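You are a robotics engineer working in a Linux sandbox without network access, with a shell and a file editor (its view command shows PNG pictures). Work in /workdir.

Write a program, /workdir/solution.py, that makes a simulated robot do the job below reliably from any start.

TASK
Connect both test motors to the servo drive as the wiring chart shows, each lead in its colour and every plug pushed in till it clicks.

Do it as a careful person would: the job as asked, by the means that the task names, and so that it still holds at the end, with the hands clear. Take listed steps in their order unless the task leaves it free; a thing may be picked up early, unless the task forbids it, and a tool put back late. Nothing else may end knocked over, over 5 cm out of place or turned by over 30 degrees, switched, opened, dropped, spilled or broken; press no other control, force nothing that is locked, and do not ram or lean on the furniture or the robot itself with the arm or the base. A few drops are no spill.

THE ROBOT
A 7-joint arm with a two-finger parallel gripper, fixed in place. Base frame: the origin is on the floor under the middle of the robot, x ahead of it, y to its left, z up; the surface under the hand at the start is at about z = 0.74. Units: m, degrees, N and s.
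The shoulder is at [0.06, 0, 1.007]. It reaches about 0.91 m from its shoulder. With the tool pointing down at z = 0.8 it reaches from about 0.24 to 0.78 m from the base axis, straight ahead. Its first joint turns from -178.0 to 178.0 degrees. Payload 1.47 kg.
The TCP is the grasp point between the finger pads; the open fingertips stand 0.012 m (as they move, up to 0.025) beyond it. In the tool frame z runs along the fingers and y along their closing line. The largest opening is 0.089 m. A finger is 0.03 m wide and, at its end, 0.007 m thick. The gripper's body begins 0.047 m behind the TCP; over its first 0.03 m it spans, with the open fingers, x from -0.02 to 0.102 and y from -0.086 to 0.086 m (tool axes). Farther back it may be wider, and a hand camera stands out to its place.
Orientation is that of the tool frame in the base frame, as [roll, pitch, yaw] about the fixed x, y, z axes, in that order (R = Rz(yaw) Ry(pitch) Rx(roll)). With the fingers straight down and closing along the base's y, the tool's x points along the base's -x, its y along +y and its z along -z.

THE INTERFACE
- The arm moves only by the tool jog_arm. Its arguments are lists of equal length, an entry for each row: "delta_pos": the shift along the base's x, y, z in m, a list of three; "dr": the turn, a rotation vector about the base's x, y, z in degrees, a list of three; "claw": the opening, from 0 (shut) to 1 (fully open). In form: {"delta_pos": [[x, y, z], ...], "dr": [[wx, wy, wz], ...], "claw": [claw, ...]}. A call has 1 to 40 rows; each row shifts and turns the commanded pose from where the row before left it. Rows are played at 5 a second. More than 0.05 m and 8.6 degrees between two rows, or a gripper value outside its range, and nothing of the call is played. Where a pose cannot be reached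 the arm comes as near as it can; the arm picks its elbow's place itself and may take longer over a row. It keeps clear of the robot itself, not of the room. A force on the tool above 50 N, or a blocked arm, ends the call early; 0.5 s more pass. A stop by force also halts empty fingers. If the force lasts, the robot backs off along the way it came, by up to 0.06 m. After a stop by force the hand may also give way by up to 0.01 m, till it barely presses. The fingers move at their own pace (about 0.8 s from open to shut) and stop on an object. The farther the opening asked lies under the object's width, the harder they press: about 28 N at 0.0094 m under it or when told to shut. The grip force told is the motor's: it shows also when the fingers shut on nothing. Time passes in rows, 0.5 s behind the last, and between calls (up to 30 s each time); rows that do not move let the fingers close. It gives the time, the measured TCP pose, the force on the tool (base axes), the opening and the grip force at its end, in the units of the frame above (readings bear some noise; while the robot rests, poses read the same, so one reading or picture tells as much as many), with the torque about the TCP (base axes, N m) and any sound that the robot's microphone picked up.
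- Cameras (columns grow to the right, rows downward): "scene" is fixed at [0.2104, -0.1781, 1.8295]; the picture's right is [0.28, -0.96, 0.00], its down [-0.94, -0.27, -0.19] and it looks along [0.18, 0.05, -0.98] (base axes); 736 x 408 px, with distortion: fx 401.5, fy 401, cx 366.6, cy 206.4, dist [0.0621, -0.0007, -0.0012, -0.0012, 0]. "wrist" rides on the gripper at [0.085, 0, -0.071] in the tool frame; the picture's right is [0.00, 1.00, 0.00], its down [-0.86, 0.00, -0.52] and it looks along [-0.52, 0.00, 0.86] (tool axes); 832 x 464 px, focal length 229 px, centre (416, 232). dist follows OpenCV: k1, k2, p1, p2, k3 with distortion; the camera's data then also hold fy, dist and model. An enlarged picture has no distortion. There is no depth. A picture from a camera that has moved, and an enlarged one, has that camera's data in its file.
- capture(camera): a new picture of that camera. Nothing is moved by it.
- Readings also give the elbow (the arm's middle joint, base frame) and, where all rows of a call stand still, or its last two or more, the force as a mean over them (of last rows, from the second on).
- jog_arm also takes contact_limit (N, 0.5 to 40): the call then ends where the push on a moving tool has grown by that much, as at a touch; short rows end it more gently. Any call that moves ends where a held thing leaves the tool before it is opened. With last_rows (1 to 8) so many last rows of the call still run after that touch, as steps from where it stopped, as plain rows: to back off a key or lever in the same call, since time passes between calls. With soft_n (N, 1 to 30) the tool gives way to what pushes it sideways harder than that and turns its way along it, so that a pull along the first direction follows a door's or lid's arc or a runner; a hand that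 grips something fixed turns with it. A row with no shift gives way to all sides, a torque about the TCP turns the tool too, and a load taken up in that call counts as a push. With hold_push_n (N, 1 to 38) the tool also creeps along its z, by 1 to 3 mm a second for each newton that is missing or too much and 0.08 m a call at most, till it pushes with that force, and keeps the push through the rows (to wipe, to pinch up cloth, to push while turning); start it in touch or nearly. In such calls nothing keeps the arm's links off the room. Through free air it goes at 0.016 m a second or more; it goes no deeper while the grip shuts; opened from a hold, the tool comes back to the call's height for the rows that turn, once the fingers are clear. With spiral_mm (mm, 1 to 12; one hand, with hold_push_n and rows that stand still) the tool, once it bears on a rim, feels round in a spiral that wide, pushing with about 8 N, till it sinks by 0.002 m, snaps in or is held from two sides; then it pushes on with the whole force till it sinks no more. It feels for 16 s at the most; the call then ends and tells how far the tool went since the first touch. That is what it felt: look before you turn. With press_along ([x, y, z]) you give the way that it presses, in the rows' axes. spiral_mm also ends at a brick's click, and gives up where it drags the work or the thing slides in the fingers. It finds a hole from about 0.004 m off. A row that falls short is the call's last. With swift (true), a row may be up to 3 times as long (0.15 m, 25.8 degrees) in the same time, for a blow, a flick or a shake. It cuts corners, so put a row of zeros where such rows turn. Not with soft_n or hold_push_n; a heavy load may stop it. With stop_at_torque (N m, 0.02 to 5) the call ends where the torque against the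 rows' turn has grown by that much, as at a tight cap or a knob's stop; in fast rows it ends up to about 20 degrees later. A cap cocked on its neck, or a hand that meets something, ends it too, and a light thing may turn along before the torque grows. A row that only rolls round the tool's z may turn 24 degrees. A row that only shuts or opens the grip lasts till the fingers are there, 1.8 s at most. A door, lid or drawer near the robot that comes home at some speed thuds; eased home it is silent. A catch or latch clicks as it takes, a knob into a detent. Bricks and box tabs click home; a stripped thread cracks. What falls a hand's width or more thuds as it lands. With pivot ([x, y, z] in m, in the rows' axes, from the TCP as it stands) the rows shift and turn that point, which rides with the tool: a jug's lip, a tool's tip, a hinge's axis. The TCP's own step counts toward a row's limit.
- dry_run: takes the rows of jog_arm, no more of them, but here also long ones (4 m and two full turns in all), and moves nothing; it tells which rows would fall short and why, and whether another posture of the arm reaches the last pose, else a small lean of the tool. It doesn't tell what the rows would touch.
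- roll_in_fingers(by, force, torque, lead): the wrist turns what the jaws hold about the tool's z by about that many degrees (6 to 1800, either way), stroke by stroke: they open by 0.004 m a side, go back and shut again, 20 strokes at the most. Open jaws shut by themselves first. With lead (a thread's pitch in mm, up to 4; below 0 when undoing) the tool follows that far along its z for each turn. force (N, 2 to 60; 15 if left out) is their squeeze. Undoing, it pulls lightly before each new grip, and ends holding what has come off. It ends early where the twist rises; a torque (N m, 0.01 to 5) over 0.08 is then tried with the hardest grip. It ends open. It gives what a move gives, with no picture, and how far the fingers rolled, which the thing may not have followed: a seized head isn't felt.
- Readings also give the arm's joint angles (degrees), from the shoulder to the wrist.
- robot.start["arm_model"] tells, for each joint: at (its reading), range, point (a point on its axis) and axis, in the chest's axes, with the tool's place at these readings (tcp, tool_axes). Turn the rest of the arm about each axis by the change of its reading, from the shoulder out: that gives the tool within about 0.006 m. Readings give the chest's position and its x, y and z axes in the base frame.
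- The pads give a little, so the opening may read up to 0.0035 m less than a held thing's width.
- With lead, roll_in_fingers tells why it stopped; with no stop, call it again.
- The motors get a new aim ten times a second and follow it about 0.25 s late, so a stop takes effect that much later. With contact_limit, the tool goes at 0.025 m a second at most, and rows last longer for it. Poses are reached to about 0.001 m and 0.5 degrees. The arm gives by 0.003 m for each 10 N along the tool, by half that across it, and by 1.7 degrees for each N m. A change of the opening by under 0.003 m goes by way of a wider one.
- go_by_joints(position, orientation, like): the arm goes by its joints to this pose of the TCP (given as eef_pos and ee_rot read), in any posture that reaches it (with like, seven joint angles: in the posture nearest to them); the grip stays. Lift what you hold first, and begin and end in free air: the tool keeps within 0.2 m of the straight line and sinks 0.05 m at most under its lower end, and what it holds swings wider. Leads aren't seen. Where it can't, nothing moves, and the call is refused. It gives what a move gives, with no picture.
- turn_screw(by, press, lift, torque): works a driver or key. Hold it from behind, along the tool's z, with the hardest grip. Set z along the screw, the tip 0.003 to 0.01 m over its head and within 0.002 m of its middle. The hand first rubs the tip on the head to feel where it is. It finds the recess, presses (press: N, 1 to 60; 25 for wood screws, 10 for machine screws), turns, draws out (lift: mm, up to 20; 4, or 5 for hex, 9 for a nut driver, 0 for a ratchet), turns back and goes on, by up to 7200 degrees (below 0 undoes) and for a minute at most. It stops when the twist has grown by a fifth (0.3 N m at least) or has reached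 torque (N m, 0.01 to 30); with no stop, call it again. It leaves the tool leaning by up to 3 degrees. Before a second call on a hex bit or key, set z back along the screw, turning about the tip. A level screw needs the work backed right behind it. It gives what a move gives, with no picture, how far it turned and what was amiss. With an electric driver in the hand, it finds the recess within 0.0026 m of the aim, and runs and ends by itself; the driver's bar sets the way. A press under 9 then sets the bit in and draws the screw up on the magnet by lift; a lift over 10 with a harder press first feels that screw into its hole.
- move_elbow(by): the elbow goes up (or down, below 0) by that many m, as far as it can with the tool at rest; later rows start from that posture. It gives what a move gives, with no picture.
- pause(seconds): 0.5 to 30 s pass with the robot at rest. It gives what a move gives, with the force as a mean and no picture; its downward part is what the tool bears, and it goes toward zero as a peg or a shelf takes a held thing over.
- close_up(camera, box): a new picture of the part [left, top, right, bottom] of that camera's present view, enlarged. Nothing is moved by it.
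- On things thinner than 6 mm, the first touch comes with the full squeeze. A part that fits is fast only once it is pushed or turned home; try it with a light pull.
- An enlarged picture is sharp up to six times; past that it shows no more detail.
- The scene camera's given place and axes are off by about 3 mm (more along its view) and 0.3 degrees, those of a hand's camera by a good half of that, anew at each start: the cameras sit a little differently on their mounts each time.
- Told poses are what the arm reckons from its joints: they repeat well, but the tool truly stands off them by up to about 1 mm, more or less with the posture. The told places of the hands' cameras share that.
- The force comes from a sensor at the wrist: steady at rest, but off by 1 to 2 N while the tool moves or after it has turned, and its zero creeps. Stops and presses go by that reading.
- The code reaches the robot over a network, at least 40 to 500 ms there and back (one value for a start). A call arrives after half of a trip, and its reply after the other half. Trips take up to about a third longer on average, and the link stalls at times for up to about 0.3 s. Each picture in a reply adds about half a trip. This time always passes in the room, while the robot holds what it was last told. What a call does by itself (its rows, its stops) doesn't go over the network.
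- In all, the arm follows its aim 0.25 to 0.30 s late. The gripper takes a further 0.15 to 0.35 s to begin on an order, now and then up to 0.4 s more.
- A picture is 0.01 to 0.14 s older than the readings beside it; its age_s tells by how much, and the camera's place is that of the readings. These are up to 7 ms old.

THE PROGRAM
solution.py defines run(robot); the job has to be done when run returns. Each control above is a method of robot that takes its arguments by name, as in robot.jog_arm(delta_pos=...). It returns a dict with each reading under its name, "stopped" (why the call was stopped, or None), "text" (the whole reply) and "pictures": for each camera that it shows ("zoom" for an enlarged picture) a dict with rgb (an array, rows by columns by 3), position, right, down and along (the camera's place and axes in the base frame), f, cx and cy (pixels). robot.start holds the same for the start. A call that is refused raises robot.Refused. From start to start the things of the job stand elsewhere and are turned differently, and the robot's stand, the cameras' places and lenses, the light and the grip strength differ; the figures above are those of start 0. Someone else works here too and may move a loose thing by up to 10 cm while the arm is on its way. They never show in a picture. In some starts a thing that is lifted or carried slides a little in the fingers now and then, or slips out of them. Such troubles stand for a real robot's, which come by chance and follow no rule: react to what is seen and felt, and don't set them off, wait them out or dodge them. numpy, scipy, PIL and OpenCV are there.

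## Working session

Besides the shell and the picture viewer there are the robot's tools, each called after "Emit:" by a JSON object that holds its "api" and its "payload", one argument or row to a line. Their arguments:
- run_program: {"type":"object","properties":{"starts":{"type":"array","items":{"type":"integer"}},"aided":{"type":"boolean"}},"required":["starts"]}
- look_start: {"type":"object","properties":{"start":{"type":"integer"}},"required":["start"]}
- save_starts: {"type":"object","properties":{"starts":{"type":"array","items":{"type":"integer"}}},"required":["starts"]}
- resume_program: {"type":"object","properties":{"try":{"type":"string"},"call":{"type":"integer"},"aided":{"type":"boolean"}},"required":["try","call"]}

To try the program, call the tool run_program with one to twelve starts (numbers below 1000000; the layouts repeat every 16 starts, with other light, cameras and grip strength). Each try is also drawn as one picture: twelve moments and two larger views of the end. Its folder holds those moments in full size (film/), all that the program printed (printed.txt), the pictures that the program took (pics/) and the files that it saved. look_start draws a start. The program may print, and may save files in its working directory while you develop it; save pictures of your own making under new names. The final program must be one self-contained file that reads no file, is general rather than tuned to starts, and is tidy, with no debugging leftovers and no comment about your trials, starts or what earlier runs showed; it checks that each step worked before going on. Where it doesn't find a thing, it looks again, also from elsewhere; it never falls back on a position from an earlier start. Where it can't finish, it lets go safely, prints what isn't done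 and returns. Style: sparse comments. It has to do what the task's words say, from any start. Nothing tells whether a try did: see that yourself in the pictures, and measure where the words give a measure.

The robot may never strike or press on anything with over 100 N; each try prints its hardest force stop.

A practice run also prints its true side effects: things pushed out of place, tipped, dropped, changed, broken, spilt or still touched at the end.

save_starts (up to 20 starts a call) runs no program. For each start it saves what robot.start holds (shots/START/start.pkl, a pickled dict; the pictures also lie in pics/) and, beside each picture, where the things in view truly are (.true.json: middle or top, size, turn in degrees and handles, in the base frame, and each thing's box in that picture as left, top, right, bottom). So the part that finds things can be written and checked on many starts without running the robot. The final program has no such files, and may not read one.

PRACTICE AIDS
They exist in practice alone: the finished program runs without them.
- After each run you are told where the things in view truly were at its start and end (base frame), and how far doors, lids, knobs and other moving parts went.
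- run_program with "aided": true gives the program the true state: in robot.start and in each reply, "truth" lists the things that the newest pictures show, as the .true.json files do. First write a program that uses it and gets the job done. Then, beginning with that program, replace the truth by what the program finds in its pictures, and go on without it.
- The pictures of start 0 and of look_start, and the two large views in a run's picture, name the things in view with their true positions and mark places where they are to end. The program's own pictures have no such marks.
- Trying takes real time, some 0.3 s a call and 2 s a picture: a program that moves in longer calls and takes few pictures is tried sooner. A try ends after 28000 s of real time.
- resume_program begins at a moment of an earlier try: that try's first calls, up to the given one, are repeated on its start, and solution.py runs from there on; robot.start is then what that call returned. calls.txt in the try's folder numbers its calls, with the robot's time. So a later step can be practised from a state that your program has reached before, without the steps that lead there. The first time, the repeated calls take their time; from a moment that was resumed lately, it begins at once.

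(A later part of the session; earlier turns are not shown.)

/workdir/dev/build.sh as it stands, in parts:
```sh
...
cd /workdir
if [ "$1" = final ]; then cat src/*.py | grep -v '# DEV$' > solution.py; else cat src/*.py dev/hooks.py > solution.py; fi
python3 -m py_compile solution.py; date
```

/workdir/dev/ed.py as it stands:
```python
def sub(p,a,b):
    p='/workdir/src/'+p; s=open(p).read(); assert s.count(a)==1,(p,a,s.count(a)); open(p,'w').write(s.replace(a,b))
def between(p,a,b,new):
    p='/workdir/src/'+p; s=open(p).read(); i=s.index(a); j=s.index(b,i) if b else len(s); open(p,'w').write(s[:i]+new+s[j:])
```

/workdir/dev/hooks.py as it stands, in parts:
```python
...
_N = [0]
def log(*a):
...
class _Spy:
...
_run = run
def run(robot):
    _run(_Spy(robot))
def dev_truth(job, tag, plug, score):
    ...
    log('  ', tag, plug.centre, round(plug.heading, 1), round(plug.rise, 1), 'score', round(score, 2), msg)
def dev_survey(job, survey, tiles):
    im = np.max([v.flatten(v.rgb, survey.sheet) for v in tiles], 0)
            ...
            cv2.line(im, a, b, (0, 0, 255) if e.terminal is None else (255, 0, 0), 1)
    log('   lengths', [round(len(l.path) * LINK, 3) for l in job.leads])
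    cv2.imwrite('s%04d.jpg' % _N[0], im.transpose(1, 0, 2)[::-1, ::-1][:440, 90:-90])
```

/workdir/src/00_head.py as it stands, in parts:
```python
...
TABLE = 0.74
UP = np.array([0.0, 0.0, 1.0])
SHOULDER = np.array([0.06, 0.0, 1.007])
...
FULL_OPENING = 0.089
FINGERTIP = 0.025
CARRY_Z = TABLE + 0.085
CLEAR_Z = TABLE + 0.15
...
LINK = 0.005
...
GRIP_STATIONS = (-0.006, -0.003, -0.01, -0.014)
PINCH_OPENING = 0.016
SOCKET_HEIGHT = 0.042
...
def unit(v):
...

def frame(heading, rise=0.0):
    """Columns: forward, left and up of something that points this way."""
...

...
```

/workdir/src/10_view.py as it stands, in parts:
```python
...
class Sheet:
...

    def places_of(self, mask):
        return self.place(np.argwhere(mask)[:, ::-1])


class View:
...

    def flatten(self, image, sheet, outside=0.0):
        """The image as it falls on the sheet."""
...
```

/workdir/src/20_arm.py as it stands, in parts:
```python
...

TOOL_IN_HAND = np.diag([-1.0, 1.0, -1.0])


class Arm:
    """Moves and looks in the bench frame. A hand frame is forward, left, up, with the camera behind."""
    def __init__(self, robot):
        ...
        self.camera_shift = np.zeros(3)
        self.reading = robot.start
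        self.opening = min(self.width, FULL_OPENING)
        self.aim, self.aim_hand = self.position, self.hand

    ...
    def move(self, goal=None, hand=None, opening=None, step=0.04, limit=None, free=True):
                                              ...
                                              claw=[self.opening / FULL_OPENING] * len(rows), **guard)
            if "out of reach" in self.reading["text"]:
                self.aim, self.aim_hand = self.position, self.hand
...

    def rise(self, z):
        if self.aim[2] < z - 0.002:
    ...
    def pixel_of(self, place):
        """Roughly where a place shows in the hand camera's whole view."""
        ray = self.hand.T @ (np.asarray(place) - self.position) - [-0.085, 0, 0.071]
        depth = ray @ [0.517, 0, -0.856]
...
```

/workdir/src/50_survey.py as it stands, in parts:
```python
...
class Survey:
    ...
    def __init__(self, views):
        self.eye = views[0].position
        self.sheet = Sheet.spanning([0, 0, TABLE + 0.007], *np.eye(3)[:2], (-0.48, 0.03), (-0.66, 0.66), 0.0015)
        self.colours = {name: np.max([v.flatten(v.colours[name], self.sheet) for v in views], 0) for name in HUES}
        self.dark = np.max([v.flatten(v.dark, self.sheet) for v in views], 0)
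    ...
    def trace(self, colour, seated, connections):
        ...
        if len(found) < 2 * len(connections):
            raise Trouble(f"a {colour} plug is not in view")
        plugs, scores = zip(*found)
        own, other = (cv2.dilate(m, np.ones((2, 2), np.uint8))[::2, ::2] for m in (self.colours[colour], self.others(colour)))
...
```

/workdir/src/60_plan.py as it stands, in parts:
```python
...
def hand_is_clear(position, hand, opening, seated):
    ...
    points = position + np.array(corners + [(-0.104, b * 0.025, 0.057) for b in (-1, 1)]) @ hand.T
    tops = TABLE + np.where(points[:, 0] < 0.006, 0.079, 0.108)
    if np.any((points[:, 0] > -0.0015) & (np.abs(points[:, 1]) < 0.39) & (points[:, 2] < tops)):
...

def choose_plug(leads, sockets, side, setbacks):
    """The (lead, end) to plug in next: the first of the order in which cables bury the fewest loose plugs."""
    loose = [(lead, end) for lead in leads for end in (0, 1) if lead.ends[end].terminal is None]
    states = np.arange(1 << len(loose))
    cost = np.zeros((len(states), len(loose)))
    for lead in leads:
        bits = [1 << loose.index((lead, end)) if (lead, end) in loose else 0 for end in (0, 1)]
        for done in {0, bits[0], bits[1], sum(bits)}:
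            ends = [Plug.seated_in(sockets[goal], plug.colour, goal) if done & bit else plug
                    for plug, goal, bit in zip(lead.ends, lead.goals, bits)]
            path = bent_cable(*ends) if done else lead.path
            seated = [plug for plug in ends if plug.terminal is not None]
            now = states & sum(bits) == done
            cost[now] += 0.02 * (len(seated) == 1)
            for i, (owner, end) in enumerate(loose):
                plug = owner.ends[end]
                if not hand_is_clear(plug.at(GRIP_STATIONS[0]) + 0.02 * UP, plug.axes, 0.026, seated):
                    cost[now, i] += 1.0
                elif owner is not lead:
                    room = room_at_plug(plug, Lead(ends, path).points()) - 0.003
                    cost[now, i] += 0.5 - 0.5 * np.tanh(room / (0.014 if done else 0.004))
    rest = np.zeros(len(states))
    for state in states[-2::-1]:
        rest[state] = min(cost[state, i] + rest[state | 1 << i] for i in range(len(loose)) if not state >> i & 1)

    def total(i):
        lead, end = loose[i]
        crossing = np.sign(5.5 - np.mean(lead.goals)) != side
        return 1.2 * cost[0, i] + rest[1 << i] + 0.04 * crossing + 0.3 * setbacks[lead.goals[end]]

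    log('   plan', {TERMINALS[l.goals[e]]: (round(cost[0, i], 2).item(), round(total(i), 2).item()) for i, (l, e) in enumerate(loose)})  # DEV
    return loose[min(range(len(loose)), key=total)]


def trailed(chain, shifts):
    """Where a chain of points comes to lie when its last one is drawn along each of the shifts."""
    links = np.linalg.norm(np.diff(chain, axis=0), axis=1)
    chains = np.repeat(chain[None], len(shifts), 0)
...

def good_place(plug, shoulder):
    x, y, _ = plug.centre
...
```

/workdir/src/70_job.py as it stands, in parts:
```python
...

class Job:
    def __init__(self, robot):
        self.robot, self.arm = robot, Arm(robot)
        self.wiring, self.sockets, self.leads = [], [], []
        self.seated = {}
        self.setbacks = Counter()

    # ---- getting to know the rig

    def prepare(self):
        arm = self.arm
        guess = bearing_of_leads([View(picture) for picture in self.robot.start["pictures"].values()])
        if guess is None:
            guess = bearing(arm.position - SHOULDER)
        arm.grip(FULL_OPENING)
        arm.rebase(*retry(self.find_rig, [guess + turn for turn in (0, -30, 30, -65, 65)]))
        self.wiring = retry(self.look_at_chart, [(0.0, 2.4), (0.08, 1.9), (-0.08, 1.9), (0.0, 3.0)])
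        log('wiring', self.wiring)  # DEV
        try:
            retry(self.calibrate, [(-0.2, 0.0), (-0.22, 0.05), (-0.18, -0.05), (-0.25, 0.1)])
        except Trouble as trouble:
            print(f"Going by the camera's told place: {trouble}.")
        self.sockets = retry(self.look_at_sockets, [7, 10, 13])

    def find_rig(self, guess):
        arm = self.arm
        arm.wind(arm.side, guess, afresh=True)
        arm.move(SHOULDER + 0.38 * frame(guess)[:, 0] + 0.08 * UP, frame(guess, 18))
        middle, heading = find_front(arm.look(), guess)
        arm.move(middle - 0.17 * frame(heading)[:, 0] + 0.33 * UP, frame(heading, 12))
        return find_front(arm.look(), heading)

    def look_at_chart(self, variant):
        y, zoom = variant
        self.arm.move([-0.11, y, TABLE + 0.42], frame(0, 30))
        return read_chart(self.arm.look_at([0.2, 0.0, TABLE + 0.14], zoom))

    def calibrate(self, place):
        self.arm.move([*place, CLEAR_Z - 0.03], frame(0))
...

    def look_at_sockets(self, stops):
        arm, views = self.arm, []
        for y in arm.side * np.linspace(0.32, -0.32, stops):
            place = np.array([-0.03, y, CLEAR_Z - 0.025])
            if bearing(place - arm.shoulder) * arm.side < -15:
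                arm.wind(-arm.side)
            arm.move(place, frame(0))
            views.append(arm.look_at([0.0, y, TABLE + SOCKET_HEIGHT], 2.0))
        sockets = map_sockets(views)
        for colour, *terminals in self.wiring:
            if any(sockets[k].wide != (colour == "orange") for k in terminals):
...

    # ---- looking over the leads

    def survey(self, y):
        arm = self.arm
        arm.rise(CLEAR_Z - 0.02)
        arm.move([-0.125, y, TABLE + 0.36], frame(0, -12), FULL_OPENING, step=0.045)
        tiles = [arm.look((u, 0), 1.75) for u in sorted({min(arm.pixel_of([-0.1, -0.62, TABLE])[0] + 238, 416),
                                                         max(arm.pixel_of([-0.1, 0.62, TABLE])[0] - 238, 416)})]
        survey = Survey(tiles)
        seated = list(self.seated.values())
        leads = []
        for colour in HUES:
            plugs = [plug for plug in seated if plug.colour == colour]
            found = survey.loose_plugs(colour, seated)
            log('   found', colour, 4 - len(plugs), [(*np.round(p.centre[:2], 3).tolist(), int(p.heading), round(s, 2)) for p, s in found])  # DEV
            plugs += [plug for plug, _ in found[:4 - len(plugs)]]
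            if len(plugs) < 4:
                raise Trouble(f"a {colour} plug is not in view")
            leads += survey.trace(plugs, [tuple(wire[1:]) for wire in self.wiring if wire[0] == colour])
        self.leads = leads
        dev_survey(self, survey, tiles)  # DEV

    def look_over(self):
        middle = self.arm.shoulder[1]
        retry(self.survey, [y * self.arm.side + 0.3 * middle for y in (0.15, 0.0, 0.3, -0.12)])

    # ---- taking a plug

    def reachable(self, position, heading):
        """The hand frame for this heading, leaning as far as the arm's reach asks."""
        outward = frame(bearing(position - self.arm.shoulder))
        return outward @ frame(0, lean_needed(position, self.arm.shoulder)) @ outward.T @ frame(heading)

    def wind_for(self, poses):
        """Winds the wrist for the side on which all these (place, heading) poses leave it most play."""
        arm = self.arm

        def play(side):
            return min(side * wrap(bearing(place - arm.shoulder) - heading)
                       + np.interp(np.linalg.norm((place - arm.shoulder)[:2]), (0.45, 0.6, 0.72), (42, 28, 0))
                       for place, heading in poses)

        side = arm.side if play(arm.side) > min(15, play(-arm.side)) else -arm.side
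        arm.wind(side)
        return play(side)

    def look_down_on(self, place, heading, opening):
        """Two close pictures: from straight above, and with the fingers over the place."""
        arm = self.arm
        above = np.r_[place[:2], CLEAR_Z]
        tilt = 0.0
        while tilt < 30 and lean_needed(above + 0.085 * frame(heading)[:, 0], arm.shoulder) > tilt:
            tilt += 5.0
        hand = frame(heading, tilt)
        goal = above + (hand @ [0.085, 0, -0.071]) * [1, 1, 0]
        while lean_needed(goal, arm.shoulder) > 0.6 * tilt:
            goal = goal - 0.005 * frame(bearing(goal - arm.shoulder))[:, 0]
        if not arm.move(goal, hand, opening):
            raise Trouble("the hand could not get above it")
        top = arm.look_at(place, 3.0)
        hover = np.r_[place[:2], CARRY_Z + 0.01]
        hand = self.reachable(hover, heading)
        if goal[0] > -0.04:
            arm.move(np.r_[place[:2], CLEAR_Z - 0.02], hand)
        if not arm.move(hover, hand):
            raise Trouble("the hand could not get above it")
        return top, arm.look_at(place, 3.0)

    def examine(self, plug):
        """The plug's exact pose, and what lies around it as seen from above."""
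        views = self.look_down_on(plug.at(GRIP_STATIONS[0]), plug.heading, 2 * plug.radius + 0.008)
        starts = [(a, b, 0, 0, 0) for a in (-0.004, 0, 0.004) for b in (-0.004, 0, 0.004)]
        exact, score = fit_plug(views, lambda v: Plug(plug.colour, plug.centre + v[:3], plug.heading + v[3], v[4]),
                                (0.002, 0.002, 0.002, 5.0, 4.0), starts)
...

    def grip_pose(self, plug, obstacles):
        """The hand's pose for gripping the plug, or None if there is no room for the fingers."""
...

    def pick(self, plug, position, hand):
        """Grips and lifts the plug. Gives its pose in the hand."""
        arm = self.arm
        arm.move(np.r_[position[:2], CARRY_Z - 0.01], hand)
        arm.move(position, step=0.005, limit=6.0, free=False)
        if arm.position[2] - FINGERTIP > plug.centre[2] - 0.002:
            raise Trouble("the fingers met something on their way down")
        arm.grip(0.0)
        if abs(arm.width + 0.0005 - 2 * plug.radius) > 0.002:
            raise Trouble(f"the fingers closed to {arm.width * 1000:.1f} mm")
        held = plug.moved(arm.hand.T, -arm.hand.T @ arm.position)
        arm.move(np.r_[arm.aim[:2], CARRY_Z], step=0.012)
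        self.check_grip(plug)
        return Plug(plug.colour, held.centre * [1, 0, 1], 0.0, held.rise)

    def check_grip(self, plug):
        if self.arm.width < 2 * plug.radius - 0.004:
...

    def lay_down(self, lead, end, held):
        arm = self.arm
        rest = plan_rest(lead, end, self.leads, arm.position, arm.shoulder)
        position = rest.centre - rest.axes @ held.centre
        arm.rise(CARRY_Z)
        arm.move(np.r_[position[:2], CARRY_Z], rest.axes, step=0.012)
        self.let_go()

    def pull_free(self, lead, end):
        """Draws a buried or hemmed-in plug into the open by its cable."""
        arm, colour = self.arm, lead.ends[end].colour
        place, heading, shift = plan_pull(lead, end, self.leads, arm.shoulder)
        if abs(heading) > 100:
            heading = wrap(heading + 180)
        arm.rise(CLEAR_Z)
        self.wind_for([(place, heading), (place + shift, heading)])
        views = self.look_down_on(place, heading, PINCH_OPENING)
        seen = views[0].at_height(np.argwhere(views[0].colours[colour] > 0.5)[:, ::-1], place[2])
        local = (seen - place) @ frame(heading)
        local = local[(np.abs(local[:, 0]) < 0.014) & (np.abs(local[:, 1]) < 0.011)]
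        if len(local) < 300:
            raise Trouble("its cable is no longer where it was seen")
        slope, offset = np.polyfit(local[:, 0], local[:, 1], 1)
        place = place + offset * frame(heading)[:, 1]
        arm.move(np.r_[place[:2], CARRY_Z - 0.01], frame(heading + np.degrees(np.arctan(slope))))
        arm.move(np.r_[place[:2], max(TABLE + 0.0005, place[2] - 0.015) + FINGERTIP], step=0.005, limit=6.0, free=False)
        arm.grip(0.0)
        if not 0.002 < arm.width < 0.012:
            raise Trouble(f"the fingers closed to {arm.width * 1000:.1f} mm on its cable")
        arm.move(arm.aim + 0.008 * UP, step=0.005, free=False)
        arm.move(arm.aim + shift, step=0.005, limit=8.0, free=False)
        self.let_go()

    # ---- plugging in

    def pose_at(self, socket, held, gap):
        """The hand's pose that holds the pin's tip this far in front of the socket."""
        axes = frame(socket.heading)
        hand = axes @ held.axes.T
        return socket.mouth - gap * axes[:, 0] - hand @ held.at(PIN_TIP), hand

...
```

```bash
cd /workdir && python3 - <<'E'
exec(open('dev/ed.py').read())
sub('60_plan.py','''    tops = TABLE + np.where(points[:, 0] < 0.006, 0.079, 0.108)''','''    tops = TABLE + np.select([points[:, 0] < 0.004, points[:, 0] < 0.035], [0.079, 0.094], 0.11)''')
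between('60_plan.py','def choose_plug','def trailed','''def choose_plug(leads, sockets, side, setbacks):
    """The (lead, end) to plug in next: the first of the order in which cables bury the fewest loose plugs."""
    loose = [(lead, end) for lead in leads for end in (0, 1) if lead.ends[end].terminal is None]
    states = np.arange(1 << len(loose))
    cost = np.zeros((len(states), len(loose)))
    for lead in leads:
        bits = [1 << loose.index((lead, end)) if (lead, end) in loose else 0 for end in (0, 1)]
        for done in {0, bits[0], bits[1], sum(bits)}:
            ends = [Plug.seated_in(sockets[goal], plug.colour, goal) if done & bit else plug
                    for plug, goal, bit in zip(lead.ends, lead.goals, bits)]
            laid = Lead(ends, bent_cable(*ends)) if done else lead
            seated = [plug for plug in ends if plug.terminal is not None]
            now = states & sum(bits) == done
            for i, (owner, end) in enumerate(loose):
                plug = owner.ends[end]
                room = room_at_plug(plug, laid.path_from(end)[20:] if owner is lead else laid.points()) - 0.003
                cost[now, i] += 0.5 - 0.5 * np.tanh(room / (0.014 if done else 0.004))
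                if seated and not hand_is_clear(plug.at(GRIP_STATIONS[-1]) + 0.02 * UP, plug.axes, 0.026, seated):
                    cost[now, i] += 0.7
                if owner is lead:
                    cost[now, i] += 4.0 * max(np.linalg.norm(ends[0].at(BOOT_END) - ends[1].at(BOOT_END)) - 0.2, 0.0)
                elif len(seated) == 1:
                    cost[now, i] += 0.1
    rest = np.zeros(len(states))
    for state in states[-2::-1]:
        rest[state] = min(cost[state, i] + rest[state | 1 << i] for i in range(len(loose)) if not state >> i & 1)

    def total(i):
        lead, end = loose[i]
        crossing = np.sign(5.5 - np.mean(lead.goals)) != side
        return 1.1 * cost[0, i] + rest[1 << i] + 0.1 * crossing + 0.3 * setbacks[lead.goals[end]]

    log('   plan', {TERMINALS[l.goals[e]]: (round(cost[0, i], 2).item(), round(total(i), 2).item()) for i, (l, e) in enumerate(loose)})  # DEV
    return loose[min(range(len(loose)), key=total)]


''')
between('60_plan.py','def good_place',None,'''def awkwardness(plug, shoulder):
    """How far a loose plug lies outside the part of the bench where it is safe and easy to take."""
    x, y, _ = plug.centre
    reach = np.linalg.norm((plug.centre - shoulder)[:2])
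    return max(-0.25 - x, x + 0.055, abs(y) - 0.42, 0.3 - reach, reach - 0.68, 0.0)


def in_the_way(lead, end, leads):
    """Points of all that lies on the bench, apart from this plug and its cable."""
    return np.vstack([other.points() for other in leads if other is not lead] + [lead.ends[1 - end].outline()])


def plan_pull(lead, end, leads, shoulder, tried):
    """For a plug that can't be gripped: where to pinch its cable, the cable's heading there, and the shift."""
    plug, partner, path = lead.ends[end], lead.ends[1 - end], lead.path_from(end)
    foreign = in_the_way(lead, end, leads)
    seated = [p for other in leads for p in other.ends if p.terminal is not None]
    best = (-np.inf, None)
    for k in range(2, min(len(path) - 18, 46), 2):
        heading = bearing(path[k - 2] - path[k + 2])
        grip, back = np.r_[path[k, :2], TABLE + FINGERTIP], -frame(heading)[:, 0]
        obstacles = np.vstack([foreign, path[k + 14:]])
        room = room_for_fingers(grip, heading, PINCH_OPENING, obstacles) - 0.003
        if lean_needed(grip, shoulder) > 0 or not hand_is_clear(grip, frame(facing_rig(heading)), PINCH_OPENING, seated):
            continue
        hold = (1.5 * min(room, 0.005) + 2.0 * min(room, 0.0) - 0.06 * k * LINK
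                - 0.01 * sum(np.linalg.norm(path[k] - place) < 0.025 for place in tried))
        chain = np.vstack([plug.at(0.005), plug.at(BOOT_END), path[k:0:-4][::-1]])[:, :2]
        shifts = np.array([length * frame(heading + 180 + turn)[:, 0]
                           for length in np.arange(0.025, 0.17, 0.015) for turn in range(-90, 91, 18)])
        for shift, points in zip(shifts, trailed(chain, shifts[:, :2])):
            goal = grip + shift
            slack = (len(path) - 1 - k) * LINK - 0.06 - np.linalg.norm(goal + 0.02 * back - partner.at(BOOT_END - 0.02))
            if (partner.terminal is not None and slack < 0) or goal[0] < -0.31 or abs(goal[1]) > 0.46:
                continue
            if not 0.22 < np.linalg.norm((goal - shoulder)[:2]) < 0.7:
                continue
            # A stiff cable carries the plug along as it lies and a limp one trails it: both must end well.
            way = unit(points[0] - points[1])
            outcomes = (Plug(plug.colour, plug.centre + shift, plug.heading),
                        Plug(plug.colour, np.r_[points[0] - 0.005 * way, plug.centre[2]], bearing(way)))
            rooms = [min(room_at_plug(p, obstacles), 0.018) - 0.5 * awkwardness(p, shoulder) for p in outcomes]
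            swept = min(room_for_fingers(grip + t * shift, heading, 0.005, foreign) for t in np.linspace(0.2, 1, 5))
            worth = (hold + 0.5 * min(rooms) + 0.5 * np.mean(rooms) + 0.7 * min(swept, 0.003) + 0.1 * min(slack, 0.0)
                     - 0.06 * np.linalg.norm(shift) - 0.05 * np.linalg.norm(np.cross(shift, back)))
            if worth > best[0] and hand_is_clear(goal, frame(facing_rig(heading)), PINCH_OPENING, seated):
                best = (worth, (path[k], facing_rig(heading), shift))
                note = (k, room, shift, np.array(rooms), swept, slack)  # DEV
    if best[1] is None:
        raise Trouble("its cable offers no free hold")
    log('   pull', best[0], *note)  # DEV
    return best[1]


def plan_rest(lead, end, leads, near, shoulder):
    """A free place on the bench to lay a held plug down."""
    plug, partner, foreign = lead.ends[end], lead.ends[1 - end], in_the_way(lead, end, leads)
    places = [Plug(plug.colour, np.array([x, near[1] + y, TABLE + plug.radius]), 0.0)
              for x in np.arange(-0.24, -0.07, 0.01) for y in np.arange(-0.15, 0.151, 0.01)]
    return max(places, key=lambda p: min(room_at_plug(p, foreign), 0.015) - 0.05 * np.linalg.norm(p.centre - near)
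               - awkwardness(p, shoulder) - max(np.linalg.norm(p.centre - partner.centre) - 0.24, 0.0))


''')
sub('00_head.py','''def frame(''','''def facing_rig(heading):
    """Of the two ways to set the fingers along a line, the one that keeps the camera away from the rig."""
    return heading if abs(heading) <= 100 else wrap(heading + 180)


def frame(''')
sub('00_head.py','PINCH_OPENING = 0.016','PINCH_OPENING = 0.014')

sub('20_arm.py','''        self.reading = robot.start
''','''        self.reading = robot.start
        self.sounds = ""
''')
sub('20_arm.py','''            if "out of reach" in''','''            self.sounds += "".join(line for line in self.reading["text"].splitlines() if line.startswith("heard"))
            if "out of reach" in''')
sub('20_arm.py','''    def rise(self, z):''','''    def heard(self, *names):
        return any(name in self.sounds for name in names)

    def rise(self, z):''')

between('70_job.py','class Job','    def look_at_chart','''class Job:
    def __init__(self, robot):
        self.robot, self.arm = robot, Arm(robot)
        self.wiring, self.sockets, self.leads = [], [], []
        self.seated, self.doubted = {}, set()
        self.setbacks, self.tried_holds = Counter(), []

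    # ---- getting to know the rig

    def prepare(self):
        arm = self.arm
        guess = bearing_of_leads([View(picture) for picture in self.robot.start["pictures"].values()])
        if guess is None:
            guess = bearing(arm.position - SHOULDER)
        arm.grip(FULL_OPENING)
        arm.rebase(*retry(self.find_rig, [guess + turn for turn in (0, -30, 30, -65, 65)]))
        self.wiring = retry(self.look_at_chart, [(0.0, 2.4), (0.08, 1.9), (-0.08, 1.9), (0.0, 3.0)])
        log('wiring', self.wiring)  # DEV
        try:
            retry(self.calibrate, [(-0.2, 0.0), (-0.22, 0.05), (-0.18, -0.05), (-0.25, 0.1)])
        except Trouble as trouble:
            print(f"Going by the camera's told place: {trouble}.")
        sockets = retry(self.look_at_sockets, [(0.32, 7), (0.38, 10), (0.4, 13)])
        middle = np.mean([sockets[k].mouth for k in DRIVE], 0) * [1, 1, 0]
        heading = sockets[DRIVE[0]].heading
        arm.rebase(middle, heading)
        self.sockets = [Socket((s.mouth - middle) @ frame(heading), s.heading - heading, s.wide) for s in sockets]
        log('mouths', np.array([s.mouth for s in self.sockets]))  # DEV

    def find_rig(self, guess):
        arm = self.arm
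        arm.wind(arm.side, guess, afresh=True)
        arm.move(SHOULDER + 0.38 * frame(guess)[:, 0] + 0.08 * UP, frame(guess, 18))
        _, middle, heading = first = find_front(arm.look(), guess)
        arm.move(middle - 0.16 * frame(heading)[:, 0] + 0.33 * UP, frame(heading, 14))
        return max(first, find_front(arm.look(), heading), key=lambda front: front[0])[1:]

''')
sub('70_job.py','''    def look_at_sockets(self, stops):
        arm, views = self.arm, []
        for y in arm.side * np.linspace(0.32, -0.32, stops):
            place = np.array([-0.03, y, CLEAR_Z - 0.025])
            if bearing(place - arm.shoulder) * arm.side < -15:
                arm.wind(-arm.side)
            arm.move(place, frame(0))
            views.append(arm.look_at([0.0, y, TABLE + SOCKET_HEIGHT], 2.0))
        sockets = map_sockets(views)
''','''    def look_at_front(self, y, zoom):
        arm, place = self.arm, np.array([-0.03, y, CLEAR_Z - 0.025])
        if bearing(place - arm.shoulder) * arm.side < -15:
            arm.wind(-arm.side)
        arm.move(place, frame(0), FULL_OPENING)
        return arm.look_at([0.0, y, TABLE + SOCKET_HEIGHT], zoom)

    def look_at_sockets(self, variant):
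        span, stops = variant
        sockets = map_sockets([self.look_at_front(y, 2.0) for y in self.arm.side * np.linspace(span, -span, stops)])
''')
between('70_job.py','    # ---- looking over the leads','    # ---- taking a plug','''    # ---- looking over the leads

    def plug_wanted_in(self, terminal):
        colour = next(wire[0] for wire in self.wiring if terminal in wire[1:])
        return Plug.seated_in(self.sockets[terminal], colour, terminal)

    def survey(self, y):
        arm = self.arm
        arm.rise(CLEAR_Z - 0.02)
        arm.wind(arm.side if (y - arm.shoulder[1]) * arm.side > -0.1 else -arm.side)
        arm.move([-0.125, y, TABLE + 0.36], frame(0, -12), FULL_OPENING, step=0.045)
        columns = {min(arm.pixel_of([-0.1, -0.62, TABLE])[0] + 238, 416), max(arm.pixel_of([-0.1, 0.62, TABLE])[0] - 238, 416)}
        return Survey([arm.look((column, 0), 1.75) for column in sorted(columns)])

    def look_over(self, side):
        """Finds all the leads, from further places for as long as a cable is not followed in full."""
        best = {colour: (np.inf, []) for colour in HUES}
        for y in side * np.array([0.17, 0.03, 0.3, -0.15]):
            survey = self.survey(y)
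            if not best["orange"][1]:
                self.doubted |= {k for k in range(len(TERMINALS)) if survey.shows(self.plug_wanted_in(k)) != (k in self.seated)}
            for colour in HUES:
                if best[colour][0] > 0.5:
                    seated = [plug for plug in self.seated.values() if plug.colour == colour]
                    leads = survey.trace(colour, seated, [wire[1:] for wire in self.wiring if wire[0] == colour])
                    best[colour] = min(best[colour], (max((lead.doubt for lead in leads), default=np.inf), leads),
                                       key=lambda found: found[0])
            self.leads = [lead for _, leads in best.values() for lead in leads]
            dev_survey(self, survey)  # DEV
            if all(doubt <= 0.5 for doubt, _ in best.values()):
                break

    def inspect(self, terminals):
        """Looks closely at these sockets. Gives the plugs that stick in one without having clicked home."""
        slack = []
        for first in sorted({k - k % 3 for k in terminals}, reverse=self.arm.side < 0):
            view = self.look_at_front(self.sockets[first + 1].mouth[1], 3.2)
            for terminal in range(first, first + 3):
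                home = self.plug_wanted_in(terminal)
                plug, score = fit_plug([view], lambda v: Plug(home.colour, home.centre + home.axes @ [v[0], v[1], 0],
                                                              home.heading + v[2], 0.0, terminal),
                                       (0.001, 0.001, 2.0), [(-gap, 0, 0) for gap in np.arange(0, 0.011, 0.002)])
                gap = (home.centre - plug.centre) @ home.axes[:, 0]
                log('   inspect', TERMINALS[terminal], gap, score, terminal in self.seated)  # DEV
                if score < 0.3 or gap > 0.0025:
                    self.seated.pop(terminal, None)
                if score >= 0.3 and terminal not in self.seated:
                    slack.append(plug)
        return slack

''')
sub('50_survey.py','''            raise Trouble(f"a {colour} plug is not in view")
''','''            return ()
''')
sub('50_survey.py','''        self.eye = views[0].position
''','''        self.eye = views[0].position
        self.views = views  # DEV
''')
between('70_job.py','    def lay_down',None,'''    def lay_down(self, lead, end, held):
        """Puts the plug on a free place, pointing at the rig as nearly as the wrist allows."""
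        arm = self.arm
        rest = plan_rest(lead, end, self.leads, arm.position, arm.shoulder)
        arm.rise(CARRY_Z)
        for share in (0.0, 0.35, 0.7, 1.0):
            hand = frame(share * bearing(arm.hand[:, 0]))
            above = np.r_[(rest.centre - hand @ held.centre)[:2], CARRY_Z]
            if arm.can_follow([(above, hand), (above - 0.06 * UP, hand)]):
                arm.move(above, hand, step=0.01, limit=10.0)
                break
        self.let_go()

    def pull_free(self, lead, end):
        """Draws a buried or hemmed-in plug into the open by its cable."""
        arm, colour = self.arm, lead.ends[end].colour
        place, heading, shift = plan_pull(lead, end, self.leads, arm.shoulder, self.tried_holds)
        self.tried_holds.append(place)
        arm.rise(CLEAR_Z)
        self.wind_for([(place, heading), (place + shift, heading)])
        top = self.look_down_on(place, heading, PINCH_OPENING)
        local = (top.places_of(colour, place[2]) - place) @ frame(heading)
        local = local[(np.abs(local[:, 0]) < 0.016) & (np.abs(local[:, 1]) < 0.016)]
        if len(local) < 60:
            raise Trouble("its cable is no longer where it was seen")
        slope, offset = np.polyfit(local[:, 0], local[:, 1], 1)
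        place, heading = place + offset * frame(heading)[:, 1], heading + np.degrees(np.arctan(slope))
        foreign = np.vstack([top.places_of(other, place[2]) for other in HUES if other != colour])
        log('   pinch', offset, slope, room_for_fingers(place, heading, PINCH_OPENING, foreign))  # DEV
        if room_for_fingers(place, heading, PINCH_OPENING, foreign) < -0.004:
            raise Trouble("another cable lies too close to its own")
        self.hover(place, heading)
        arm.move(np.r_[place[:2], TABLE + FINGERTIP + 0.0005], step=0.005, limit=6.0, free=False)
        arm.grip(0.0)
        if not 0.002 < arm.width < 0.012:
            raise Trouble(f"the fingers closed to {arm.width * 1000:.1f} mm on its cable")
        arm.move(arm.aim + 0.006 * UP, step=0.005, free=False)
        arm.move(arm.aim + shift, step=0.005, limit=5.0, free=False)
        self.let_go()

    # ---- plugging in

    def pose_at(self, socket, held, gap):
        """The hand's pose that holds the pin's tip this far in front of the socket."""
        axes = frame(socket.heading)
        hand = axes @ held.axes.T
        return socket.mouth - gap * axes[:, 0] - hand @ held.at(PIN_TIP), hand

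    def look_in_hand(self, held):
        """The plug's pose between the fingers as it is now."""
        arm = self.arm
        self.check_grip(held)
        view = arm.look((416, 295), 3.4)
        position, hand = arm.position, arm.hand

        def pose_of(v):
            centre = held.centre + v[0] * np.cross(SIGHT, [0, 1, 0]) + v[1] * SIGHT + [0, v[3], 0]
            return Plug(held.colour, centre, 0.0, held.rise + v[2]).moved(hand, position)

        starts = [(a, 0, tilt, 0) for a in np.arange(-0.01, 0.0101, 0.002) for tilt in (-20, -10, 0, 10, 20)]
        plug, score = fit_plug([view], pose_of, (0.001, 0.002, 3.0, 0.0005), starts, np.array([0, 0.004, 0.001, 0]),
                               arm.width - 0.0005)
        dev_truth(self, 'inhand', plug, score)  # DEV
        log('   held moved', (plug.moved(hand.T, -hand.T @ position).centre - held.centre), held.rise, plug.moved(hand.T, -hand.T @ position).rise)  # DEV
        if score < 0.5:
            raise Trouble("it does not lie properly between the fingers")
        return plug.moved(hand.T, -hand.T @ position)

    def push_home(self, socket, held):
        """Pushes the pin in. Gives whether it clicked, and how deep it seems to have gone."""
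        arm, inward = self.arm, frame(socket.heading)[:, 0]
        position, hand = self.pose_at(socket, held, 0.004)
        arm.move(position, hand, step=0.005)
        self.heed_sounds()
        arm.move(position + 0.022 * inward, step=0.002, limit=18.0, free=False)
        depth = (arm.position + arm.hand @ held.at(PIN_TIP) - socket.mouth) @ inward
        if depth > 0.004 and not arm.heard("snap", "click"):
            arm.move(arm.aim + 0.015 * inward, step=0.001, limit=28.0, free=False)
        log('   depth', depth, arm.force, arm.sounds)  # DEV
        return depth > 0.004 and arm.heard("snap", "click"), depth

    def insert(self, terminal, held):
        """Plugs in what the hand holds in front of the socket, and lets go of it."""
        arm, socket, felt = self.arm, self.sockets[terminal], None
        for nudge in (0.0, 0.0, 0.002, -0.002):
            held = self.look_in_hand(held)
            if felt is not None:
                # The picture leaves the distance along the line of sight open; the touch on the housing tells it.
                held.centre = held.centre + SIGHT * np.clip((felt - held.at(PIN_TIP)[0]) / SIGHT[0], -0.007, 0.007)
            if abs(held.rise) > 20 or not hand_is_clear(*self.pose_at(socket, held, BODY_FRONT - PIN_TIP), arm.width, []):
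                raise Trouble("it has shifted too far in the fingers")
            clicked, depth = self.push_home(Socket(socket.mouth + nudge * UP, socket.heading, socket.wide), held)
            if clicked:
                self.seated[terminal] = self.plug_wanted_in(terminal)
                arm.move(arm.position + 0.0005 * frame(socket.heading)[:, 0], free=False)
                arm.grip(2 * held.radius + 0.01)
                arm.move(arm.aim + [-0.003, 0, 0.07], step=0.02)
                return
            felt = held.at(PIN_TIP)[0] - depth if depth < 0.004 else None
            arm.move(*self.pose_at(socket, held, 0.012), step=0.005)
        raise Trouble("it did not go in as it was held")

    def carry(self, socket, held):
        arm = self.arm
        position, hand = self.pose_at(socket, held, 0.012)
        above = np.r_[position[:2], CARRY_Z]
        if not arm.can_follow([(above, hand), (position, hand), self.pose_at(socket, held, -0.015)]):
            raise Trouble("the wrist cannot turn it to the socket in one go")
        if not (arm.move(above, hand, step=0.01, limit=10.0) and arm.move(position, step=0.005, limit=10.0)):
            raise Trouble("it was held back on the way to the socket")

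    def work_on(self, lead, end):
        plug, socket = lead.ends[end], self.sockets[lead.goals[end]]
        self.wind_for([(plug.centre, plug.heading), (socket.mouth - [0.03, 0, 0], socket.heading)])
        plug, obstacles = self.examine(plug)
        pose = self.grip_pose(plug, obstacles)
        if pose is None:
            self.pull_free(lead, end)
            return
        held = self.pick(plug, *pose)
        try:
            self.arm.move(np.r_[self.arm.aim[:2], CARRY_Z], step=0.012)
            self.check_grip(held)
            self.carry(socket, held)
            self.insert(lead.goals[end], held)
        except Trouble:
            if self.arm.width > 0.002:
                self.lay_down(lead, end, held)
            raise

    def seat_again(self, plug):
        """Takes a plug that sticks loosely in its socket, draws it back and pushes it home."""
        socket = self.sockets[plug.terminal]
        self.wind_for([(plug.centre, socket.heading)])
        position = plug.at(GRIP_STATIONS[0]) + 0.018 * UP
        self.arm.move(np.r_[position[:2], CLEAR_Z - 0.025], frame(socket.heading), 2 * plug.radius + 0.008)
        held = self.pick(plug, position, frame(socket.heading))
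        self.arm.move(*self.pose_at(socket, held, 0.012), step=0.003)
        self.insert(plug.terminal, held)

    def heed_sounds(self):
        if self.arm.heard("pop"):
            self.doubted |= set(self.seated)
        self.arm.sounds = ""

    def next_step(self):
        """The terminal to attend to and what to do there; None if all twelve were seen to be home."""
        side = self.arm.side
        for _ in range(3):
            self.heed_sounds()
            if len(self.seated) < len(TERMINALS):
                self.look_over(side)
            else:
                self.doubted |= set(self.seated)
            count = len(self.seated)
            slack, self.doubted = self.inspect(self.doubted), set()
            if slack:
                return slack[0].terminal, lambda: self.seat_again(slack[0])
            if len(self.seated) == len(TERMINALS):
                return None
            if len(self.seated) == count and any(plug.terminal is None for lead in self.leads for plug in lead.ends):
                lead, end = choose_plug(self.leads, self.sockets, side, self.setbacks)
                if lead.ends[end].centre[1] * side > -0.12 or _:
                    log('WORK', lead.ends[end].colour, TERMINALS[lead.goals[end]], lead.ends[end].centre, lead.ends[end].heading)  # DEV
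                    return lead.goals[end], lambda: self.work_on(lead, end)
            side = -side
        raise Trouble("the remaining plugs are nowhere to be seen")

    def connect_all(self):
        for _ in range(40):
            step = self.next_step()
            if step is None:
                return
            terminal, action = step
            try:
                action()
            except Trouble as trouble:
                print(f"The plug for {TERMINALS[terminal]}: {trouble}.")
                log('TROUBLE', trouble)  # DEV
                self.setbacks[terminal] += 1
                self.let_go()


''')
between('70_job.py','    def wind_for','    def grip_pose','''    def wind_for(self, poses):
        """Winds the wrist to the side that leaves it most play at these (place, heading) poses, above all at the first."""
        arm = self.arm

        def play(side):
            spare = [side * wrap(bearing(place - arm.shoulder) - heading)
                     + np.interp(np.linalg.norm((place - arm.shoulder)[:2]), (0.45, 0.6, 0.72), (42, 28, 0))
                     for place, heading in poses]
            return min(spare) if spare[0] > 5 else spare[0] - 360

        arm.wind(arm.side if play(arm.side) >= min(15, play(-arm.side)) else -arm.side)

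    def look_down_on(self, place, heading, opening):
        """A close picture from straight above."""
        arm = self.arm
        above = np.r_[place[:2], CLEAR_Z]
        tilt = 0.0
        while tilt < 30 and lean_needed(above + 0.085 * frame(heading)[:, 0], arm.shoulder) > tilt:
            tilt += 5.0
        hand = frame(heading, tilt)
        goal = above - (hand @ CAMERA) * [1, 1, 0]
        while lean_needed(goal, arm.shoulder) > 0.6 * tilt:
            goal = goal - 0.005 * frame(bearing(goal - arm.shoulder))[:, 0]
        arm.move(goal, hand, opening)
        return arm.look_at(place, 3.0)

    def hover(self, place, heading):
        """Brings the fingers over the place."""
        arm, above = self.arm, np.r_[place[:2], CARRY_Z + 0.01]
        hand = self.reachable(above, heading)
        if arm.aim[0] > -0.04:
            arm.move(np.r_[place[:2], CLEAR_Z - 0.02], hand)
        if not hand_is_clear(above, hand, arm.opening, []):
            above[2] = CLEAR_Z - 0.02
        if not arm.move(above, hand):
            raise Trouble("the hand could not get above it")

    def examine(self, plug):
        """The plug's exact pose, and what lies around it as seen from above."""
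        middle = plug.at(GRIP_STATIONS[0])
        top = self.look_down_on(middle, plug.heading, 2 * plug.radius + 0.008)
        self.hover(middle, plug.heading)
        starts = [(a, b, 0, 0, 0) for a in (-0.008, -0.004, 0, 0.004, 0.008) for b in (-0.008, -0.004, 0, 0.004, 0.008)]
        exact, score = fit_plug([top, self.arm.look_at(middle, 3.0)],
                                lambda v: Plug(plug.colour, plug.centre + v[:3], plug.heading + v[3], v[4]),
                                (0.002, 0.002, 0.002, 5.0, 4.0), starts)
        dev_truth(self, 'examine', exact, score)  # DEV
        if score < 0.2:
            raise Trouble("it is no longer where it was seen")
        points = [other.outline() for lead in self.leads for other in lead.ends if other is not plug]
        for colour in HUES:
            seen = top.places_of(colour, exact.centre[2])
            if colour == plug.colour:
                local = (seen - exact.centre) @ frame(exact.heading)
                seen = seen[(np.abs(local[:, 1]) > plug.radius + 0.0025) | (np.abs(local[:, 0]) > 0.045)]
            points.append(seen)
        return exact, np.vstack(points)

''')
between('70_job.py','    def pick','    def check_grip','''    def pick(self, plug, position, hand):
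        """Grips the plug. Gives its pose in the hand."""
        arm = self.arm
        arm.move(position + 0.045 * UP, hand)
        arm.move(position, step=0.005, limit=6.0, free=False)
        if arm.position[2] - position[2] > 0.004:
            raise Trouble("the fingers met something on their way down")
        arm.grip(0.0)
        if abs(arm.width + 0.0005 - 2 * plug.radius) > 0.002:
            raise Trouble(f"the fingers closed to {arm.width * 1000:.1f} mm")
        held = plug.moved(arm.hand.T, -arm.hand.T @ arm.position)
        return Plug(plug.colour, held.centre * [1, 0, 1], 0.0, held.rise)

''')
sub('10_view.py','''    def flatten(self''','''    def places_of(self, colour, z):
        """Where things of this colour lie, taken to be at this height."""
        mask = cv2.erode((self.colours[colour] > 0.5).astype(np.uint8), np.ones((3, 3), np.uint8))[::2, ::2]
        return self.at_height(2.0 * np.argwhere(mask)[:, ::-1], z)

    def flatten(self''')
sub('10_view.py','''
    def places_of(self, mask):
        return self.place(np.argwhere(mask)[:, ::-1])
''','')
sub('20_arm.py','''TOOL_IN_HAND = np.diag([-1.0, 1.0, -1.0])
''','''TOOL_IN_HAND = np.diag([-1.0, 1.0, -1.0])
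CAMERA = np.array([-0.085, 0.0, 0.071])
SIGHT = unit(np.array([0.015, 0.0, -0.02]) - CAMERA)  # toward a held plug
''')
sub('20_arm.py','- [-0.085, 0, 0.071]','- CAMERA')
s=open('dev/hooks.py').read()
s=s.replace('def dev_survey(job, survey, tiles):','def dev_survey(job, survey):\n    tiles = survey.views')
s=s.replace("log('   lengths', [round(len(l.path) * LINK, 3) for l in job.leads])","log('   survey s%04d' % _N[0], ' '.join('%d/%.2f' % (length_of(l.path) * 1000, l.doubt) for l in job.leads), job.doubted)")
s=s.replace("    _run(_Spy(robot))","    import builtins\n    _p = builtins.print\n    def print(*a, **k):\n        if 'file' in k: _p(*a, **k)\n        else: log('PRINT', *a); _last[:] = a\n    _last = []; builtins.print = print\n    try: _run(_Spy(robot))\n    finally: builtins.print = _p\n    _p(*_last)")
open('dev/hooks.py','w').write(s)
E
cat > dev/sum.py <<'E'
import glob,sys,re
for r in sorted(glob.glob('/workdir/runs/%03d_*'%int(sys.argv[1])),key=lambda r:int(r.split('start')[1])):
    L=open(r+'/log.txt').read().split('\n'); out=[]; n=0; s=''
    for l in L:
        if l.startswith('    #'): n=l.split()[0]
        if l.startswith('   survey'): s=l.split()[1]
        if l.startswith('WORK'): out.append(' '+l[5].upper()+':'+l[l.index(' ',5)+1:l.index(' [')].replace('left ','l').replace('right ','r'))
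        elif l.startswith('   pull'): out.append('(pull %s)'%s)
        elif l.startswith('   depth') and 'snap' not in l: out.append('(miss%s)'%n)
        elif l.startswith('PRINT') and 'All twelve' not in l: out.append(' <<%s %s %s>>'%(s,n,l.split(':',1)[-1].strip()[:50]))
        elif l.startswith('    #') and 'heard' in l and l.split('heard:')[1].split()[0]!='snap': out.append('(%s %s)'%(l.split('heard:')[1].split()[0],n))
    print(r.split('_')[-1],'OK' if any('All twelve' in l for l in L) else 'FAIL',n,'surveys',sum(l.startswith('   survey') for l in L),''.join(out))
E
dev/build.sh
```

```text
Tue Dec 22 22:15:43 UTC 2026
```

Emit:
{"api": "run_program", "payload": {
  "starts": [0,1,4,7],
  "aided": true
}}

```text
start 0: the program ran to its end; ended at 498 s after 332 calls; force stops 0; side effects: none; picture: runs/012_start0/film.png
truly, at the start (base frame, m): purple brake lead middle [0.394, 0.103, 0.743]; purple plug middle [0.499, 0.17, 0.746], turned -77.0 degrees; purple plug middle [0.518, 0.092, 0.746], turned -77.0 degrees; orange power lead middle [0.42, 0.219, 0.744]; orange plug middle [0.514, 0.299, 0.748], turned -69.0 degrees; orange plug middle [0.543, 0.224, 0.748], turned -69.0 degrees; green encoder lead middle [0.357, -0.012, 0.743]; green plug middle [0.469, 0.041, 0.746], turned -83.0 degrees; green plug middle [0.478, -0.038, 0.746], turned -83.0 degrees; orange power lead middle [0.398, -0.113, 0.746]; orange plug middle [0.519, -0.098, 0.748], turned -101.0 degrees; orange plug middle [0.505, -0.177, 0.748], turned -104.0 degrees; green encoder lead middle [0.379, -0.457, 0.743]; green plug middle [0.469, -0.371, 0.746], turned -65.0 degrees; green plug middle [0.503, -0.443, 0.746], turned -65.0 degrees; purple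 brake lead middle [0.293, -0.174, 0.743]
truly, at the end (base frame, m): purple brake lead middle [0.462, 0.144, 0.762]; purple plug middle [0.573, 0.223, 0.782], turned -90.0 degrees; purple plug middle [0.573, 0.063, 0.782], turned -90.0 degrees; orange power lead middle [0.482, 0.153, 0.801]; orange plug middle [0.572, 0.272, 0.781], turned -88.0 degrees; orange plug middle [0.572, 0.014, 0.782], turned -93.0 degrees; green encoder lead middle [0.467, 0.067, 0.765]; green plug middle [0.573, 0.172, 0.782], turned -90.0 degrees; green plug middle [0.573, -0.037, 0.782], turned -90.0 degrees; orange power lead middle [0.468, -0.192, 0.763]; orange plug middle [0.573, -0.088, 0.782], turned -89.0 degrees; orange plug middle [0.573, -0.297, 0.782], turned -90.0 degrees; green encoder lead middle [0.476, -0.267, 0.766]; green plug middle [0.573, -0.138, 0.782], turned -89.0 degrees; green plug middle [0.573, -0.397, 0.781], turned -91.0 degrees; purple brake lead middle [0.462, -0.261, 0.766]
All twelve plugs have clicked in as the chart shows.

start 1: the program ran to its end; ended at 1412 s after 727 calls; force stops 0; side effects: none; picture: runs/012_start1/film.png
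truly, at the start (base frame, m): purple brake lead middle [0.093, 0.535, 0.743]; purple plug middle [0.193, 0.609, 0.746], turned -73.0 degrees; purple plug middle [0.217, 0.532, 0.746], turned -73.0 degrees; orange power lead middle [0.005, 0.651, 0.744]; orange plug middle [0.108, 0.719, 0.748], turned -76.0 degrees; orange plug middle [0.128, 0.641, 0.748], turned -76.0 degrees; green encoder lead middle [0.239, 0.356, 0.744]; green plug middle [0.3, 0.467, 0.746], turned -48.0 degrees; green plug middle [0.354, 0.4, 0.747], turned -49.0 degrees; orange power lead middle [0.296, 0.321, 0.745]; orange plug middle [0.402, 0.387, 0.748], turned -77.0 degrees; orange plug middle [0.418, 0.309, 0.748], turned -77.0 degrees; green encoder lead middle [0.445, 0.076, 0.743]; green plug middle [0.521, 0.175, 0.746], turned -55.0 degrees; green plug middle [0.564, 0.108, 0.746], turned -57.0 degrees; purple brake lead middle [0.484, 0.176, 0.744]
truly, at the end (base frame, m): purple brake lead middle [0.192, 0.534, 0.758]; purple plug middle [0.212, 0.669, 0.782], turned -45.0 degrees; purple plug middle [0.325, 0.555, 0.781], turned -45.0 degrees; orange power lead middle [0.238, 0.558, 0.778]; orange plug middle [0.178, 0.702, 0.782], turned -40.0 degrees; orange plug middle [0.36, 0.521, 0.782], turned -47.0 degrees; green encoder lead middle [0.291, 0.471, 0.775]; green plug middle [0.248, 0.632, 0.782], turned -42.0 degrees; green plug middle [0.396, 0.485, 0.782], turned -44.0 degrees; orange power lead middle [0.45, 0.376, 0.785]; orange plug middle [0.431, 0.45, 0.781], turned -47.0 degrees; orange plug middle [0.577, 0.302, 0.782], turned -53.0 degrees; green encoder lead middle [0.491, 0.254, 0.765]; green plug middle [0.467, 0.414, 0.782], turned -44.0 degrees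; green plug middle [0.651, 0.23, 0.782], turned -45.0 degrees; purple brake lead middle [0.479, 0.246, 0.76]
All twelve plugs have clicked in as the chart shows.

start 4: the program ran to its end; ended at 1306 s after 727 calls; force stops 0; side effects: none; picture: runs/012_start4/film.png
truly, at the start (base frame, m): purple brake lead middle [0.125, 0.609, 0.749]; purple plug middle [0.232, 0.668, 0.746], turned -81.0 degrees; purple plug middle [0.245, 0.589, 0.746], turned -81.0 degrees; orange power lead middle [0.113, 0.429, 0.744]; orange plug middle [0.115, 0.552, 0.748], turned -20.0 degrees; orange plug middle [0.19, 0.525, 0.748], turned -20.0 degrees; green encoder lead middle [0.238, 0.47, 0.743]; green plug middle [0.333, 0.558, 0.746], turned -74.0 degrees; green plug middle [0.354, 0.481, 0.746], turned -74.0 degrees; orange power lead middle [0.376, 0.334, 0.744]; orange plug middle [0.421, 0.449, 0.748], turned -40.0 degrees; orange plug middle [0.482, 0.397, 0.748], turned -40.0 degrees; green encoder lead middle [0.487, 0.169, 0.745]; green plug middle [0.597, 0.227, 0.746], turned -80.0 degrees; green plug middle [0.609, 0.148, 0.746], turned -80.0 degrees; purple brake lead middle [0.444, 0.198, 0.744]
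truly, at the end (base frame, m): purple brake lead middle [0.228, 0.567, 0.764]; purple plug middle [0.248, 0.703, 0.782], turned -43.0 degrees; purple plug middle [0.361, 0.591, 0.782], turned -46.0 degrees; orange power lead middle [0.299, 0.375, 0.764]; orange plug middle [0.202, 0.247, 0.665], turned 99.0 degrees; orange plug middle [0.396, 0.554, 0.782], turned -43.0 degrees; green encoder lead middle [0.289, 0.515, 0.762]; green plug middle [0.283, 0.668, 0.782], turned -45.0 degrees; green plug middle [0.431, 0.52, 0.782], turned -46.0 degrees; orange power lead middle [0.463, 0.357, 0.806]; orange plug middle [0.467, 0.484, 0.781], turned -44.0 degrees; orange plug middle [0.614, 0.335, 0.782], turned -46.0 degrees; green encoder lead middle [0.525, 0.289, 0.769]; green plug middle [0.502, 0.449, 0.782], turned -45.0 degrees; green plug middle [0.686, 0.266, 0.782], turned -45.0 degrees; purple brake lead middle [0.516, 0.278, 0.761]
Not plugged in: left PWR.

start 7: the program ran to its end; ended at 514 s after 297 calls; force stops 0; side effects: none; picture: runs/012_start7/film.png
truly, at the start (base frame, m): purple brake lead middle [0.411, -0.003, 0.744]; purple plug middle [0.52, 0.043, 0.746], turned -88.0 degrees; purple plug middle [0.537, -0.031, 0.746], turned -88.0 degrees; orange power lead middle [0.397, 0.215, 0.744]; orange plug middle [0.516, 0.245, 0.748], turned -95.0 degrees; orange plug middle [0.51, 0.166, 0.748], turned -95.0 degrees; green encoder lead middle [0.42, -0.024, 0.743]; green plug middle [0.544, -0.001, 0.746], turned -99.0 degrees; green plug middle [0.528, -0.079, 0.746], turned -96.0 degrees; orange power lead middle [0.407, -0.124, 0.744]; orange plug middle [0.53, -0.132, 0.748], turned -113.0 degrees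; orange plug middle [0.499, -0.206, 0.748], turned -113.0 degrees; green encoder lead middle [0.424, -0.534, 0.743]; green plug middle [0.516, -0.45, 0.746], turned -66.0 degrees; green plug middle [0.548, -0.523, 0.746], turned -66.0 degrees; purple brake lead middle [0.309, -0.239, 0.743]
truly, at the end (base frame, m): purple brake lead middle [0.466, 0.071, 0.764]; purple plug middle [0.573, 0.172, 0.782], turned -90.0 degrees; purple plug middle [0.573, 0.012, 0.782], turned -90.0 degrees; orange power lead middle [0.475, 0.093, 0.771]; orange plug middle [0.573, 0.222, 0.782], turned -89.0 degrees; orange plug middle [0.573, -0.037, 0.782], turned -91.0 degrees; green encoder lead middle [0.47, 0.033, 0.764]; green plug middle [0.573, 0.122, 0.782], turned -90.0 degrees; green plug middle [0.573, -0.088, 0.782], turned -90.0 degrees; orange power lead middle [0.467, -0.242, 0.766]; orange plug middle [0.573, -0.138, 0.782], turned -90.0 degrees; orange plug middle [0.573, -0.347, 0.782], turned -91.0 degrees; green encoder lead middle [0.475, -0.317, 0.771]; green plug middle [0.573, -0.188, 0.782], turned -90.0 degrees; green plug middle [0.573, -0.448, 0.782], turned -90.0 degrees; purple brake lead middle [0.461, -0.317, 0.762]
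All twelve plugs have clicked in as the chart shows.
```

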